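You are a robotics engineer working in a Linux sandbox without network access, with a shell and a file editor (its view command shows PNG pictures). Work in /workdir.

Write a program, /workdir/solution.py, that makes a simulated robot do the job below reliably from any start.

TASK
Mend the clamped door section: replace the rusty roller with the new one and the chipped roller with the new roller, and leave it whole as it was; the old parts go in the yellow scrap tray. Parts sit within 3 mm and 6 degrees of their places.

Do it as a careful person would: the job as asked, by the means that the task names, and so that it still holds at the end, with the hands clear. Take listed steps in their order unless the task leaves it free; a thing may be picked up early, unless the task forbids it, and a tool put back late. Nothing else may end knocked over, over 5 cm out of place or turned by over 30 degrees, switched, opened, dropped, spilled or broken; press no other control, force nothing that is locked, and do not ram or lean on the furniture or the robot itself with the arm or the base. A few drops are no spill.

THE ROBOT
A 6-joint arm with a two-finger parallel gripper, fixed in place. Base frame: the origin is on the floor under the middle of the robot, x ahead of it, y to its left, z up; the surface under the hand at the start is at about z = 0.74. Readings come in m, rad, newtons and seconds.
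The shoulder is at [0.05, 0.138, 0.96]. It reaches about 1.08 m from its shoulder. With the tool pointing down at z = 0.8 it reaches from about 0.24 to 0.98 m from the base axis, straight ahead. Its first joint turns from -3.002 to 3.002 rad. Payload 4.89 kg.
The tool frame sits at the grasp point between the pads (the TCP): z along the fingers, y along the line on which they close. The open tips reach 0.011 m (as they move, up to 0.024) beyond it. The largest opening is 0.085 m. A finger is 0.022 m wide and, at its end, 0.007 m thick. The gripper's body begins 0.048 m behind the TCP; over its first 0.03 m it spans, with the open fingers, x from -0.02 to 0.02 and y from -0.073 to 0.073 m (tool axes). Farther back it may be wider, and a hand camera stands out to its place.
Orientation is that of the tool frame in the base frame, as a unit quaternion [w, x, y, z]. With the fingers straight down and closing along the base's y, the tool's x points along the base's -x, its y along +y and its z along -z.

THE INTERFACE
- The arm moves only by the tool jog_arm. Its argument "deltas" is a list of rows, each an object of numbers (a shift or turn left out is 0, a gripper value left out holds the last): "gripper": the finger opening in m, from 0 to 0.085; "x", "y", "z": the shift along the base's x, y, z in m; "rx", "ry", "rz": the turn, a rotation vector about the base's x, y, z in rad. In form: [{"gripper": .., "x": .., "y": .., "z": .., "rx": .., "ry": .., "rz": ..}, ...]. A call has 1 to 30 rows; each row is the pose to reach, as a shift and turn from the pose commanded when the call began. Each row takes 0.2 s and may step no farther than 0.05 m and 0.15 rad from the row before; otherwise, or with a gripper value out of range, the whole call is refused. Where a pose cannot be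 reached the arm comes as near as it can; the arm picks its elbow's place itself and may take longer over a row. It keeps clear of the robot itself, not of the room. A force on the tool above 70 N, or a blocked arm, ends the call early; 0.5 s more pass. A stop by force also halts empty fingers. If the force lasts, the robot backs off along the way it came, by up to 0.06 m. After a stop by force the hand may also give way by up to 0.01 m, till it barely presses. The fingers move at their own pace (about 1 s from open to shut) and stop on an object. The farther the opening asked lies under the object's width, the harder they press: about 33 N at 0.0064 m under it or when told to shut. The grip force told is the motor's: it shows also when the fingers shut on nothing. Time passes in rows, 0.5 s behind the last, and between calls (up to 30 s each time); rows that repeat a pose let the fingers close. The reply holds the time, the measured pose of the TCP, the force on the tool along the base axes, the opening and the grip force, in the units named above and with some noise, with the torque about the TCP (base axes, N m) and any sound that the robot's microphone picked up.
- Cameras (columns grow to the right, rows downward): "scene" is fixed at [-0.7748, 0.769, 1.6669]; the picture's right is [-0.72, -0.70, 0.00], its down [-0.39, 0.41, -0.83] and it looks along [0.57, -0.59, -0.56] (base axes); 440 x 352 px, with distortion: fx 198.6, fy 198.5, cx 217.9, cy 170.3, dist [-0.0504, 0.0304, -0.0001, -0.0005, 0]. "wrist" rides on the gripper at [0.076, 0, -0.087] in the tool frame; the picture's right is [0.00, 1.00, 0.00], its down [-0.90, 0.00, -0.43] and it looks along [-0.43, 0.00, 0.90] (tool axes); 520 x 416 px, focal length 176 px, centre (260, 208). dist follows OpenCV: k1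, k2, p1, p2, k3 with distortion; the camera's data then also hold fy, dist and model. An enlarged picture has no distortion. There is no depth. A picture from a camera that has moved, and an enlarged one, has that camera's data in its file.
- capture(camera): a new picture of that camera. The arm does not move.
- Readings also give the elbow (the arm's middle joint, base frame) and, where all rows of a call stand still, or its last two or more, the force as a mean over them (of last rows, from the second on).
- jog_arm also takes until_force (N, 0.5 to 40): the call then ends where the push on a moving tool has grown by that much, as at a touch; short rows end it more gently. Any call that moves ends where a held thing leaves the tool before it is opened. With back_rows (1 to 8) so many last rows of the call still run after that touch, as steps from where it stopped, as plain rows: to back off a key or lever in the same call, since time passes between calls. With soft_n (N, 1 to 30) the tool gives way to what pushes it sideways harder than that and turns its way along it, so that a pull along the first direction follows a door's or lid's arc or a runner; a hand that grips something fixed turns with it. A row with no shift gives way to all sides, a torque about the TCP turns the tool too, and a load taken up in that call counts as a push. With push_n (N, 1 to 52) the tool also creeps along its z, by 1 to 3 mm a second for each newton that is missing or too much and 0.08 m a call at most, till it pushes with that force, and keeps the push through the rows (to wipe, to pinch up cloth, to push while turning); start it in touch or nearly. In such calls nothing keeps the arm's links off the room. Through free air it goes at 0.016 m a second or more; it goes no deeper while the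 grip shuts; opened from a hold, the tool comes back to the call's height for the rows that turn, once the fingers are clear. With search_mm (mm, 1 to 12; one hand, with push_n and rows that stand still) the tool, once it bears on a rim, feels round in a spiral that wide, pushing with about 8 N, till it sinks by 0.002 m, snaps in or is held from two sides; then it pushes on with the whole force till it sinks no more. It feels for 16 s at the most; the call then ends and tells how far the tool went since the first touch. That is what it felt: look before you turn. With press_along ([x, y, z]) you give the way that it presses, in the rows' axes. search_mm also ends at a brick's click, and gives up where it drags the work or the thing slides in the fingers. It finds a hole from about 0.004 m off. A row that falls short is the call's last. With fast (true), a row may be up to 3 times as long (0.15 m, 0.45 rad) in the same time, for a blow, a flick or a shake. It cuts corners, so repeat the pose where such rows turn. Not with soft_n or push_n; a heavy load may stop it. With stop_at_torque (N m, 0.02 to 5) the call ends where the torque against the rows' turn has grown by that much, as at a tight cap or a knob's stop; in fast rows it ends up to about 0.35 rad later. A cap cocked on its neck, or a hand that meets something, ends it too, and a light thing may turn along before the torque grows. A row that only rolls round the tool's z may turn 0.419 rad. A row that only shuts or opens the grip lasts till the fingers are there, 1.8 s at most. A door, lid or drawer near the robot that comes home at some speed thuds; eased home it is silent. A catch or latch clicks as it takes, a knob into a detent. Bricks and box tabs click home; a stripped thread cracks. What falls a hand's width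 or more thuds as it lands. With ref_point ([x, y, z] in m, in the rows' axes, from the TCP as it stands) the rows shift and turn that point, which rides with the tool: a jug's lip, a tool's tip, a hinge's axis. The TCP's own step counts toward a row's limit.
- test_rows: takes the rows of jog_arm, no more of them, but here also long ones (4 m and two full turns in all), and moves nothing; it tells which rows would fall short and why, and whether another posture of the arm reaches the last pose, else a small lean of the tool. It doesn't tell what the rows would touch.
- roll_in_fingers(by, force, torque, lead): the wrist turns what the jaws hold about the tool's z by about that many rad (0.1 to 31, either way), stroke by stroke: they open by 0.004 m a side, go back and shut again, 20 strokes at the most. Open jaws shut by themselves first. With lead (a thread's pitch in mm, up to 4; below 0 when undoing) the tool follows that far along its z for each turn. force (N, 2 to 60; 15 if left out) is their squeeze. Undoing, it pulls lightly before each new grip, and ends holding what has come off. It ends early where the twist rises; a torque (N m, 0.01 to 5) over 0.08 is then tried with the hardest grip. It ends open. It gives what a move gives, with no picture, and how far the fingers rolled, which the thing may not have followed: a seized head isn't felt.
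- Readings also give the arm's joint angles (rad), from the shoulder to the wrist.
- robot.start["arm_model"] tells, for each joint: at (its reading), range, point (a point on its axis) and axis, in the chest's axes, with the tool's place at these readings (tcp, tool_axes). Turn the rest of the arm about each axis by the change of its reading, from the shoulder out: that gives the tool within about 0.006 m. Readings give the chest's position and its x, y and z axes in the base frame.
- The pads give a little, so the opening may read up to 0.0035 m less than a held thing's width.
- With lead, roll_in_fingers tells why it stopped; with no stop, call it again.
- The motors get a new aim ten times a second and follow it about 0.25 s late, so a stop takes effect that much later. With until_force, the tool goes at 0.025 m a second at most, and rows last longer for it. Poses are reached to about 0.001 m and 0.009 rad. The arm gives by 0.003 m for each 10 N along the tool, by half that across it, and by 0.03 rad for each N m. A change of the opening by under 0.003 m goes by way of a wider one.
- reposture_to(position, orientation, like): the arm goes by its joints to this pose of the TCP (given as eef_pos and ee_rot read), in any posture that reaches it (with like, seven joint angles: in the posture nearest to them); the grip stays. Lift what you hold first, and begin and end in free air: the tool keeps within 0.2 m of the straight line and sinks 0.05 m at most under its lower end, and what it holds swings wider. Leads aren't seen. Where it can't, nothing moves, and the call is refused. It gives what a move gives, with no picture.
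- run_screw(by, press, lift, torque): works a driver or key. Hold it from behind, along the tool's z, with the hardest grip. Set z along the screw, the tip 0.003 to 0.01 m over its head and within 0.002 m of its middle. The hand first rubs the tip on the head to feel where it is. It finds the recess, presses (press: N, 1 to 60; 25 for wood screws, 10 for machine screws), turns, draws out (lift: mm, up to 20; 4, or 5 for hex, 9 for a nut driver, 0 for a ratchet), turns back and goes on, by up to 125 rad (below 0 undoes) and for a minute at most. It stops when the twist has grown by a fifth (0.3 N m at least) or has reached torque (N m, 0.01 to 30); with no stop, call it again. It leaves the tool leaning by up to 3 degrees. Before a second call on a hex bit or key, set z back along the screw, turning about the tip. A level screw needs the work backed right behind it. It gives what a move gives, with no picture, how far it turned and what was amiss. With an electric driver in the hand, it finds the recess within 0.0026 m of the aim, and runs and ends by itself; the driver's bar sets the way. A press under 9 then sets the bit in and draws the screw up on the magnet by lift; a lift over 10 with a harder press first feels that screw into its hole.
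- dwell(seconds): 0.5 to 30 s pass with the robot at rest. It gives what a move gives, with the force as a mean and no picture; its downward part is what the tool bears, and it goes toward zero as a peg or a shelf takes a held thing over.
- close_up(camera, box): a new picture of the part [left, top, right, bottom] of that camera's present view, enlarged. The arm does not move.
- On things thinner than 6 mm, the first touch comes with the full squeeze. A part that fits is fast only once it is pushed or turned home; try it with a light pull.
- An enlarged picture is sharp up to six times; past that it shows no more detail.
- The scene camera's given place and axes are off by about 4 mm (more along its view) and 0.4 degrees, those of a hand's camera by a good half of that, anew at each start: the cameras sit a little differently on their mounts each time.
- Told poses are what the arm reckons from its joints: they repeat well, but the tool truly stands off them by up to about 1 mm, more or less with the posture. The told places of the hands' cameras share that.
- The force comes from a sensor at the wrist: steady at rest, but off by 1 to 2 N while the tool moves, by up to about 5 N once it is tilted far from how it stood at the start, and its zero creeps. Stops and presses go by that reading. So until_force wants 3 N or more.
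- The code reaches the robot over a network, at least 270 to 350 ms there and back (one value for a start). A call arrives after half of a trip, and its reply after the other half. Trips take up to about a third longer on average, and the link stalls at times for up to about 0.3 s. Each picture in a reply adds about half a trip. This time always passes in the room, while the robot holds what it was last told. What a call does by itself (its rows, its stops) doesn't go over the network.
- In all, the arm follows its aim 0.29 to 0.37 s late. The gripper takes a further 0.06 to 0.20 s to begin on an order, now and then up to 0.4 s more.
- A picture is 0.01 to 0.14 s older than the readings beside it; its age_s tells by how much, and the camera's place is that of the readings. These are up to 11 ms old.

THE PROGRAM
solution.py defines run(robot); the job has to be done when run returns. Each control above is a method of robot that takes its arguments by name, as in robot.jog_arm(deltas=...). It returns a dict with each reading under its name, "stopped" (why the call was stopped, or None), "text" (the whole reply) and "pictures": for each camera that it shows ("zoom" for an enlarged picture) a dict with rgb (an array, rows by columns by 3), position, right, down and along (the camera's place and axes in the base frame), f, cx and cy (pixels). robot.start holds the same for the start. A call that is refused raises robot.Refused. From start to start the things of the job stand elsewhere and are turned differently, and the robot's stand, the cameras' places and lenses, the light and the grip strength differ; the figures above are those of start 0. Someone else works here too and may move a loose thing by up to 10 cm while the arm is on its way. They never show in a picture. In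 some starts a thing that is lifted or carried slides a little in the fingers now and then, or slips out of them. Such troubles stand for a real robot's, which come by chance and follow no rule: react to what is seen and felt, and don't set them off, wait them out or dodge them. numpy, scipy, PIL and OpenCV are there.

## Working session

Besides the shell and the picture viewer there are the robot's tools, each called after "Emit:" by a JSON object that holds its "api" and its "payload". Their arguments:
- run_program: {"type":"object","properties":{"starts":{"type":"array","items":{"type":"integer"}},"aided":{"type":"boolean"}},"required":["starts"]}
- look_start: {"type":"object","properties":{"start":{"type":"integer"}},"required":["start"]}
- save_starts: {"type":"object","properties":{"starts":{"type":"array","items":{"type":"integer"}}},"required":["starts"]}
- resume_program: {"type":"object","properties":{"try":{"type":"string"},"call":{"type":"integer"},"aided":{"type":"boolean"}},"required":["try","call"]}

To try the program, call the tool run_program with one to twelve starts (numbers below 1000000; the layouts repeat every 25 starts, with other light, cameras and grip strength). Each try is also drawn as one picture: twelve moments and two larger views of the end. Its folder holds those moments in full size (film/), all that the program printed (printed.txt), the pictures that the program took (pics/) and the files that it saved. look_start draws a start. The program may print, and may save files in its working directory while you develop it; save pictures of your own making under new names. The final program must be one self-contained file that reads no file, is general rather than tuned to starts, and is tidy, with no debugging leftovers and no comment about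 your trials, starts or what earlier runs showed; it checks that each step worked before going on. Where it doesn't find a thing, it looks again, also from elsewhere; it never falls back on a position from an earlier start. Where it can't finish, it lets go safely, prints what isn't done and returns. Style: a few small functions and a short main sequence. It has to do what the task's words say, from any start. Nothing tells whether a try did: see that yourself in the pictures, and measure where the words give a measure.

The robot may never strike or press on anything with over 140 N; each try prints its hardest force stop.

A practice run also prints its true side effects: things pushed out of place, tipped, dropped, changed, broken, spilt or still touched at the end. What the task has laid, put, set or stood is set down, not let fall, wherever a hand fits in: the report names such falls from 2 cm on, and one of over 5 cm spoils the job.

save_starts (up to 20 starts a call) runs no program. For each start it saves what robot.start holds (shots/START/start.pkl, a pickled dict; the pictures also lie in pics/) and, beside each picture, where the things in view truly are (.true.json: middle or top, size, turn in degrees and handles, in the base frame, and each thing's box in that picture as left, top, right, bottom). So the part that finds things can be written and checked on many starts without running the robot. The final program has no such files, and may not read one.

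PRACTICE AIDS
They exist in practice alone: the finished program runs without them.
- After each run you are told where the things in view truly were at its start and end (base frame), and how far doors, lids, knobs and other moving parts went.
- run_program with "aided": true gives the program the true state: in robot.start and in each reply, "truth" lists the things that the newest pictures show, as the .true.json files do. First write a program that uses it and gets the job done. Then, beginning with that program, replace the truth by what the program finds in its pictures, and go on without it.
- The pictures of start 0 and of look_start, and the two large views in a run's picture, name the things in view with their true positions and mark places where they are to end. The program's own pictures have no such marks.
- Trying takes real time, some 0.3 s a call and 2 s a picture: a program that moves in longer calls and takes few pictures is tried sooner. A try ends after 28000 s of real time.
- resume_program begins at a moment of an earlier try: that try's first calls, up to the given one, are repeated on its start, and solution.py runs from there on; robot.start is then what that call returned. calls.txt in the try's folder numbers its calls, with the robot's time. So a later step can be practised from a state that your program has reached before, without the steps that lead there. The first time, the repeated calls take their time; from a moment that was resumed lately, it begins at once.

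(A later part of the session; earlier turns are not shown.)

View /workdir/v/m.png

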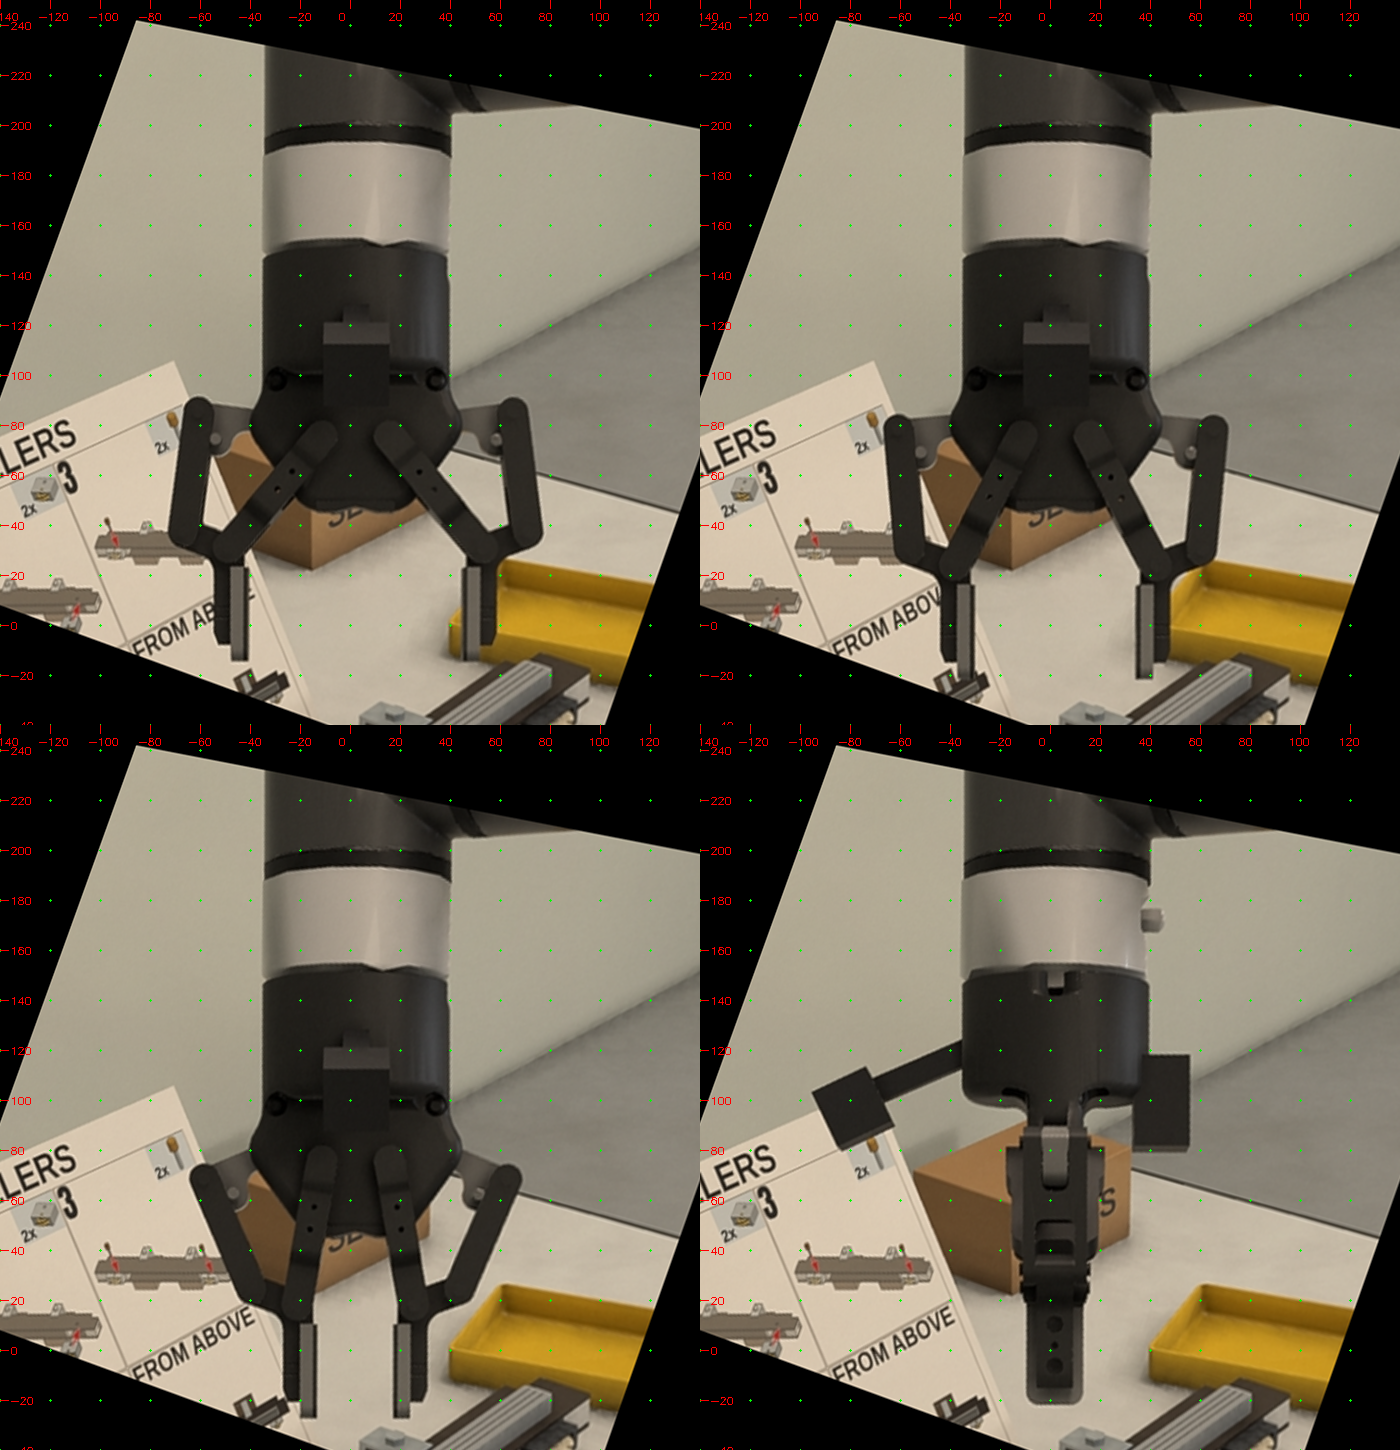

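```bash
cd /workdir; cat > base.py <<'E'
import cv2
import numpy as np
from scipy import ndimage
from scipy.optimize import least_squares
from scipy.spatial.transform import Rotation


def frame(x=0.0, y=0.0, z=0.0, yaw=0.0, pitch=0.0, roll=0.0):
    """A pose as a 4 x 4 matrix."""
    T = np.eye(4)
    T[:3, :3] = Rotation.from_euler("ZYX", [yaw, pitch, roll]).as_matrix()
    T[:3, 3] = x, y, z
    return T


def nudge(step):
    """A pose from a shift and a rotation vector."""
    T = frame(*step[:3])
    T[:3, :3] = Rotation.from_rotvec(step[3:6]).as_matrix()
    return T


def carry(T, points):
    return np.asarray(points, float) @ T[:3, :3].T + T[:3, 3]


def rotvec(R):
    return Rotation.from_matrix(R[:3, :3]).as_rotvec()


inv = np.linalg.inv
# Fingers down and closing along a thing's x, the camera on its -y side.
DOWN = frame(yaw=np.pi / 2, pitch=np.pi)


class Arm:
    def __init__(self, robot):
        self.robot = robot
        self.read(robot.start)
        joint = np.array(robot.start["arm_model"]["point"]) + robot.start["chest position"]
        axis = np.array(robot.start["arm_model"]["axis"][1])
        flat = joint - np.outer((joint - joint[0]) @ axis, axis)
        self.root, self.offset = joint[0], (joint[5] - joint[0]) @ axis
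        self.span = np.linalg.norm(flat[3] - flat[1]) + np.linalg.norm(flat[4] - flat[3])
        self.wrist = np.linalg.norm((joint[6] - joint[5]) @ np.cross(axis, self.pose[:3, 2]))
        self.hand = (self.pose[:3, 3] - joint[5]) @ self.pose[:3, 2]
        self.mount = inv(self.pose) @ camera_pose(robot.start["pictures"]["wrist"])
        self.lens = robot.start["pictures"]["wrist"]

    def read(self, reply):
        self.reply = reply
        self.pose = frame(*reply["eef_pos"])
        self.pose[:3, :3] = Rotation.from_quat(np.roll(reply["ee_rot"], -1)).as_matrix()
        self.width = reply["gripper_width"]
        return reply

    def posture(self, T):
        """How far the arm is stretched (1 is straight) and the last joint's angle at a tool pose."""
        w = T[:3, 3] - self.hand * T[:3, 2] - self.root
        swing = np.arctan2(w[1], w[0]) - np.arcsin(min(1, self.offset / np.hypot(w[0], w[1])))
        axis = np.array([-np.sin(swing), np.cos(swing), 0])
        out = np.cross(T[:3, 2], axis)
        out /= np.linalg.norm(out)
        stretch = np.linalg.norm(w - self.offset * axis - self.wrist * out) / self.span
        return stretch, np.arctan2(out @ T[:3, 1], -out @ T[:3, 0])

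    def reaches(self, T):
        stretch, roll = self.posture(T)
        return 0.3 < stretch < 0.988 and abs(roll) < 2.98

    def move(self, goal, step=0.04, rest=1, gripper=None, **options):
        """Goes straight to a pose, rolling the hand the way round that the last joint allows."""
        start = self.pose
        roll = self.posture(goal)[1] - self.posture(start)[1]
        shift = goal[:3, 3] - start[:3, 3]
        swing = rotvec(goal @ frame(yaw=-roll) @ inv(start))
        turn = abs(roll) + np.linalg.norm(swing)
        count = int(max(np.linalg.norm(shift) / step, turn / 0.13)) + 1
        path = [nudge([0, 0, 0, *swing * s]) @ start @ frame(yaw=roll * s) for s in np.arange(1, count + 1) / count]
        for k, T in enumerate(path):
            T[:3, 3] = start[:3, 3] + shift * (k + 1) / count
        path += path[-1:] * rest
        for k in range(0, len(path), 22):
            rows = [dict(zip(("x", "y", "z", "rx", "ry", "rz"),
                             map(float, [*(T - start)[:3, 3], *rotvec(T @ inv(start))]))) for T in path[k:k + 22]]
            if gripper is not None:
                rows[0]["gripper"] = gripper
            if self.read(self.robot.jog_arm(deltas=rows, **options))["stopped"]:
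                break
            start = path[k:k + 22][-1]
        return self.reply["stopped"]

    def hover(self, place, height):
        """Points the hand at a place from that far off, leaning back as far as its reach asks for."""
        for lean in np.arange(0, 1.0, 0.1):
            T = place @ frame(roll=lean) @ frame(z=height) @ DOWN
            if self.reaches(T):
                return self.move(T)

    def zoom(self, point, radius):
        camera = self.pose @ self.mount
        x, y, z = carry(inv(camera), point)
        rows, cols = self.lens["rgb"].shape[:2]
        half = np.clip(self.lens["f"] * radius / z, rows / 12, rows / 2) * np.array([cols / rows, 1])
        middle = np.clip([self.lens["cx"] + self.lens["f"] * x / z, self.lens["cy"] + self.lens["f"] * y / z], half, [cols, rows] - half)
        box = np.round([*middle - half, *middle + half]).astype(int).tolist()
        return self.robot.close_up(camera="wrist", box=box)["pictures"]["zoom"]


def camera_pose(picture):
    T = frame(*picture["position"])
    T[:3, :3] = np.transpose([picture["right"], picture["down"], picture["along"]])
    return T
E
cat > ex.py <<'E'
def run(robot):
    import pickle
    a = Arm(robot)
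    print(a.root, a.offset, a.span, a.wrist, a.hand)
    out = {}
    p = a.pose[:3, 3]; az = np.arctan2(p[1], p[0])
    a.move(frame(yaw=az - np.pi / 2) @ frame(0, 0.5, 1.15, roll=0.3) @ DOWN, gripper=0.085)
    r = robot.capture(camera='wrist'); out['sweep'] = r['pictures']['wrist']
    T = robot.start['truth'] + r['truth']
    st = [t for t in T if t['name'] == 'cover strip'][0]
    D = frame(*st['centre'][:2], 0, np.radians(st['yaw']))
    out['tiles'] = []
    for u, v in ((0.33, -0.18), (0.33, 0.12), (0, 0.12), (-0.33, 0.12), (-0.33, -0.18), (0, -0.18)):
        P = D @ frame(u, v, 0.75)
        a.hover(P, 0.28); out['tiles'].append(a.zoom(P[:3, 3], 0.17))
        print(u, v, a.reply['joint angles'], a.posture(a.pose), a.reply['stopped'])
    r = robot.capture(camera='wrist'); out['truth'] = T + r['truth']
    out['block'] = []
    for yaw, du, h in ((0, 0, 0.1), (1.5, 0, 0.1), (-1.5, 0, 0.06)):
        P = D @ frame(-0.325 + du, -0.06, 0.77, yaw)
        a.hover(P, h); out['block'].append(a.zoom(P[:3, 3], 0.05))
        print(a.reply['joint angles'], a.posture(a.pose), a.reply['stopped'])
    a.move(frame(z=0.08) @ a.pose)
    out['rollers'] = []
    seen = []
    for t in out['truth']:
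        if t['name'] == 'new roller' and t['centre'] not in seen:
            seen.append(t['centre'])
            P = frame(*t['centre'][:2], 0.759, np.radians(st['yaw']))
            a.hover(P, 0.16); out['rollers'].append((t, a.zoom(P[:3, 3], 0.06)))
    out['ends'] = []
    for u in (-0.18, 0.18):
        P = D @ frame(u, 0, 0.806)
        a.hover(P, 0.09); out['ends'].append(a.zoom(P[:3, 3], 0.06))
    out['mount'] = a.mount; out['D'] = D
    pickle.dump(out, open('data.pkl', 'wb'))
E
cat base.py ex.py > solution.py
```

```text
(no output)
```

Emit:
{"api": "run_program", "payload": {"starts": [109], "aided": true}}

```text
start 109: the program ran to its end; ended at 51 s after 31 calls; force stops 0; side effects: none; picture: runs/010_start109/film.png
truly, at the start (base frame, m): new roller middle [0.4, 0.932, 0.749], turned -40.0 degrees; new roller middle [0.484, 0.788, 0.749], turned 48.0 degrees; cover strip middle [0.604, 0.577, 0.799], turned -45.0 degrees; chipped roller middle [0.714, 0.452, 0.777], turned -45.0 degrees; yellow scrap tray top [0.849, 0.288, 0.744], turned -65.0 degrees
truly, at the end (base frame, m): new roller middle [0.4, 0.932, 0.749], turned -40.0 degrees; new roller middle [0.484, 0.788, 0.749], turned 48.0 degrees; cover strip middle [0.604, 0.577, 0.799], turned -45.0 degrees; chipped roller middle [0.714, 0.452, 0.777], turned -45.0 degrees; yellow scrap tray top [0.849, 0.288, 0.744], turned -65.0 degrees; chipped roller wheel middle [0.704, 0.443, 0.777], turned to 0.0 degrees (shut 0.0, open 360.0); yellow scrap tray middle [0.849, 0.288, 0.755], turned -65.0 degrees; leaflet middle [0.83, 0.759, 0.875], turned -48.0 degrees; new roller wheel middle [0.494, 0.779, 0.749], turned to 0.0 degrees (shut 0.0, open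 360.0); seal box middle [1.145, 0.538, 0.782], turned -49.0 degrees
truly, parts that move: chipped roller wheel turns from 0 (shut) to 360 (open) degrees: 0 at the start, 0 to 0 on the way, 0 at the end; rusty roller wheel turns from 0 (shut) to 360 (open) degrees: 0 at the start, 0 to 0 on the way, 0 at the end; new roller wheel turns from 0 (shut) to 360 (open) degrees: 0 at the start, 0 to 0 on the way, 0 at the end; new roller wheel turns from 0 (shut) to 360 (open) degrees: 0 at the start, 0 to 0 on the way, 0 at the end; new roller wheel turns from 0 (shut) to 360 (open) degrees: 0 at the start, 0 to 0 on the way, 0 at the end
[0.06   0.     0.9601] 0.13402516 0.8170333558510025 0.10009996000000004 0.2419
0.33 -0.18 [0.124, 0.452, 0.0, 1.299, 1.754, 1.569, -0.663] (np.float64(0.7959253374318851), np.float64(-0.6645008417620137)) None
0.33 0.12 [0.237, 0.853, 0.0, 0.757, 1.864, 1.419, -0.527] (np.float64(0.9294145052945659), np.float64(-0.5277455741320607)) None
0 0.12 [0.648, 0.808, 0.0, 0.796, 1.806, 1.541, -0.134] (np.float64(0.9214768004581483), np.float64(-0.1357826704805549)) None
-0.33 0.12 [1.061, 0.927, 0.0, 0.628, 1.834, 1.653, 0.26] (np.float64(0.9511843288360181), np.float64(0.2586457323334087)) None
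-0.33 -0.18 [1.119, 0.504, 0.0, 1.222, 1.731, 1.573, 0.337] (np.float64(0.8190112269034827), np.float64(0.33703590197267347)) None
0 -0.18 [0.604, 0.281, 0.0, 1.539, 1.824, 1.569, -0.178] (np.float64(0.7185299338733229), np.float64(-0.17897452414531326)) None
[1.063, 0.881, 0.0, 0.995, 1.871, 1.571, 0.278] (np.float64(0.8791510049230977), np.float64(0.27558097175575735)) None
[1.063, 0.88, 0.0, 0.998, 1.874, 1.569, -1.225] (np.float64(0.8778394311675407), np.float64(-1.2252818477004817)) None
[1.063, 0.915, 0.0, 1.042, 1.957, 1.569, 1.78] (np.float64(0.8674458817313255), np.float64(1.7800854393420482)) None
```

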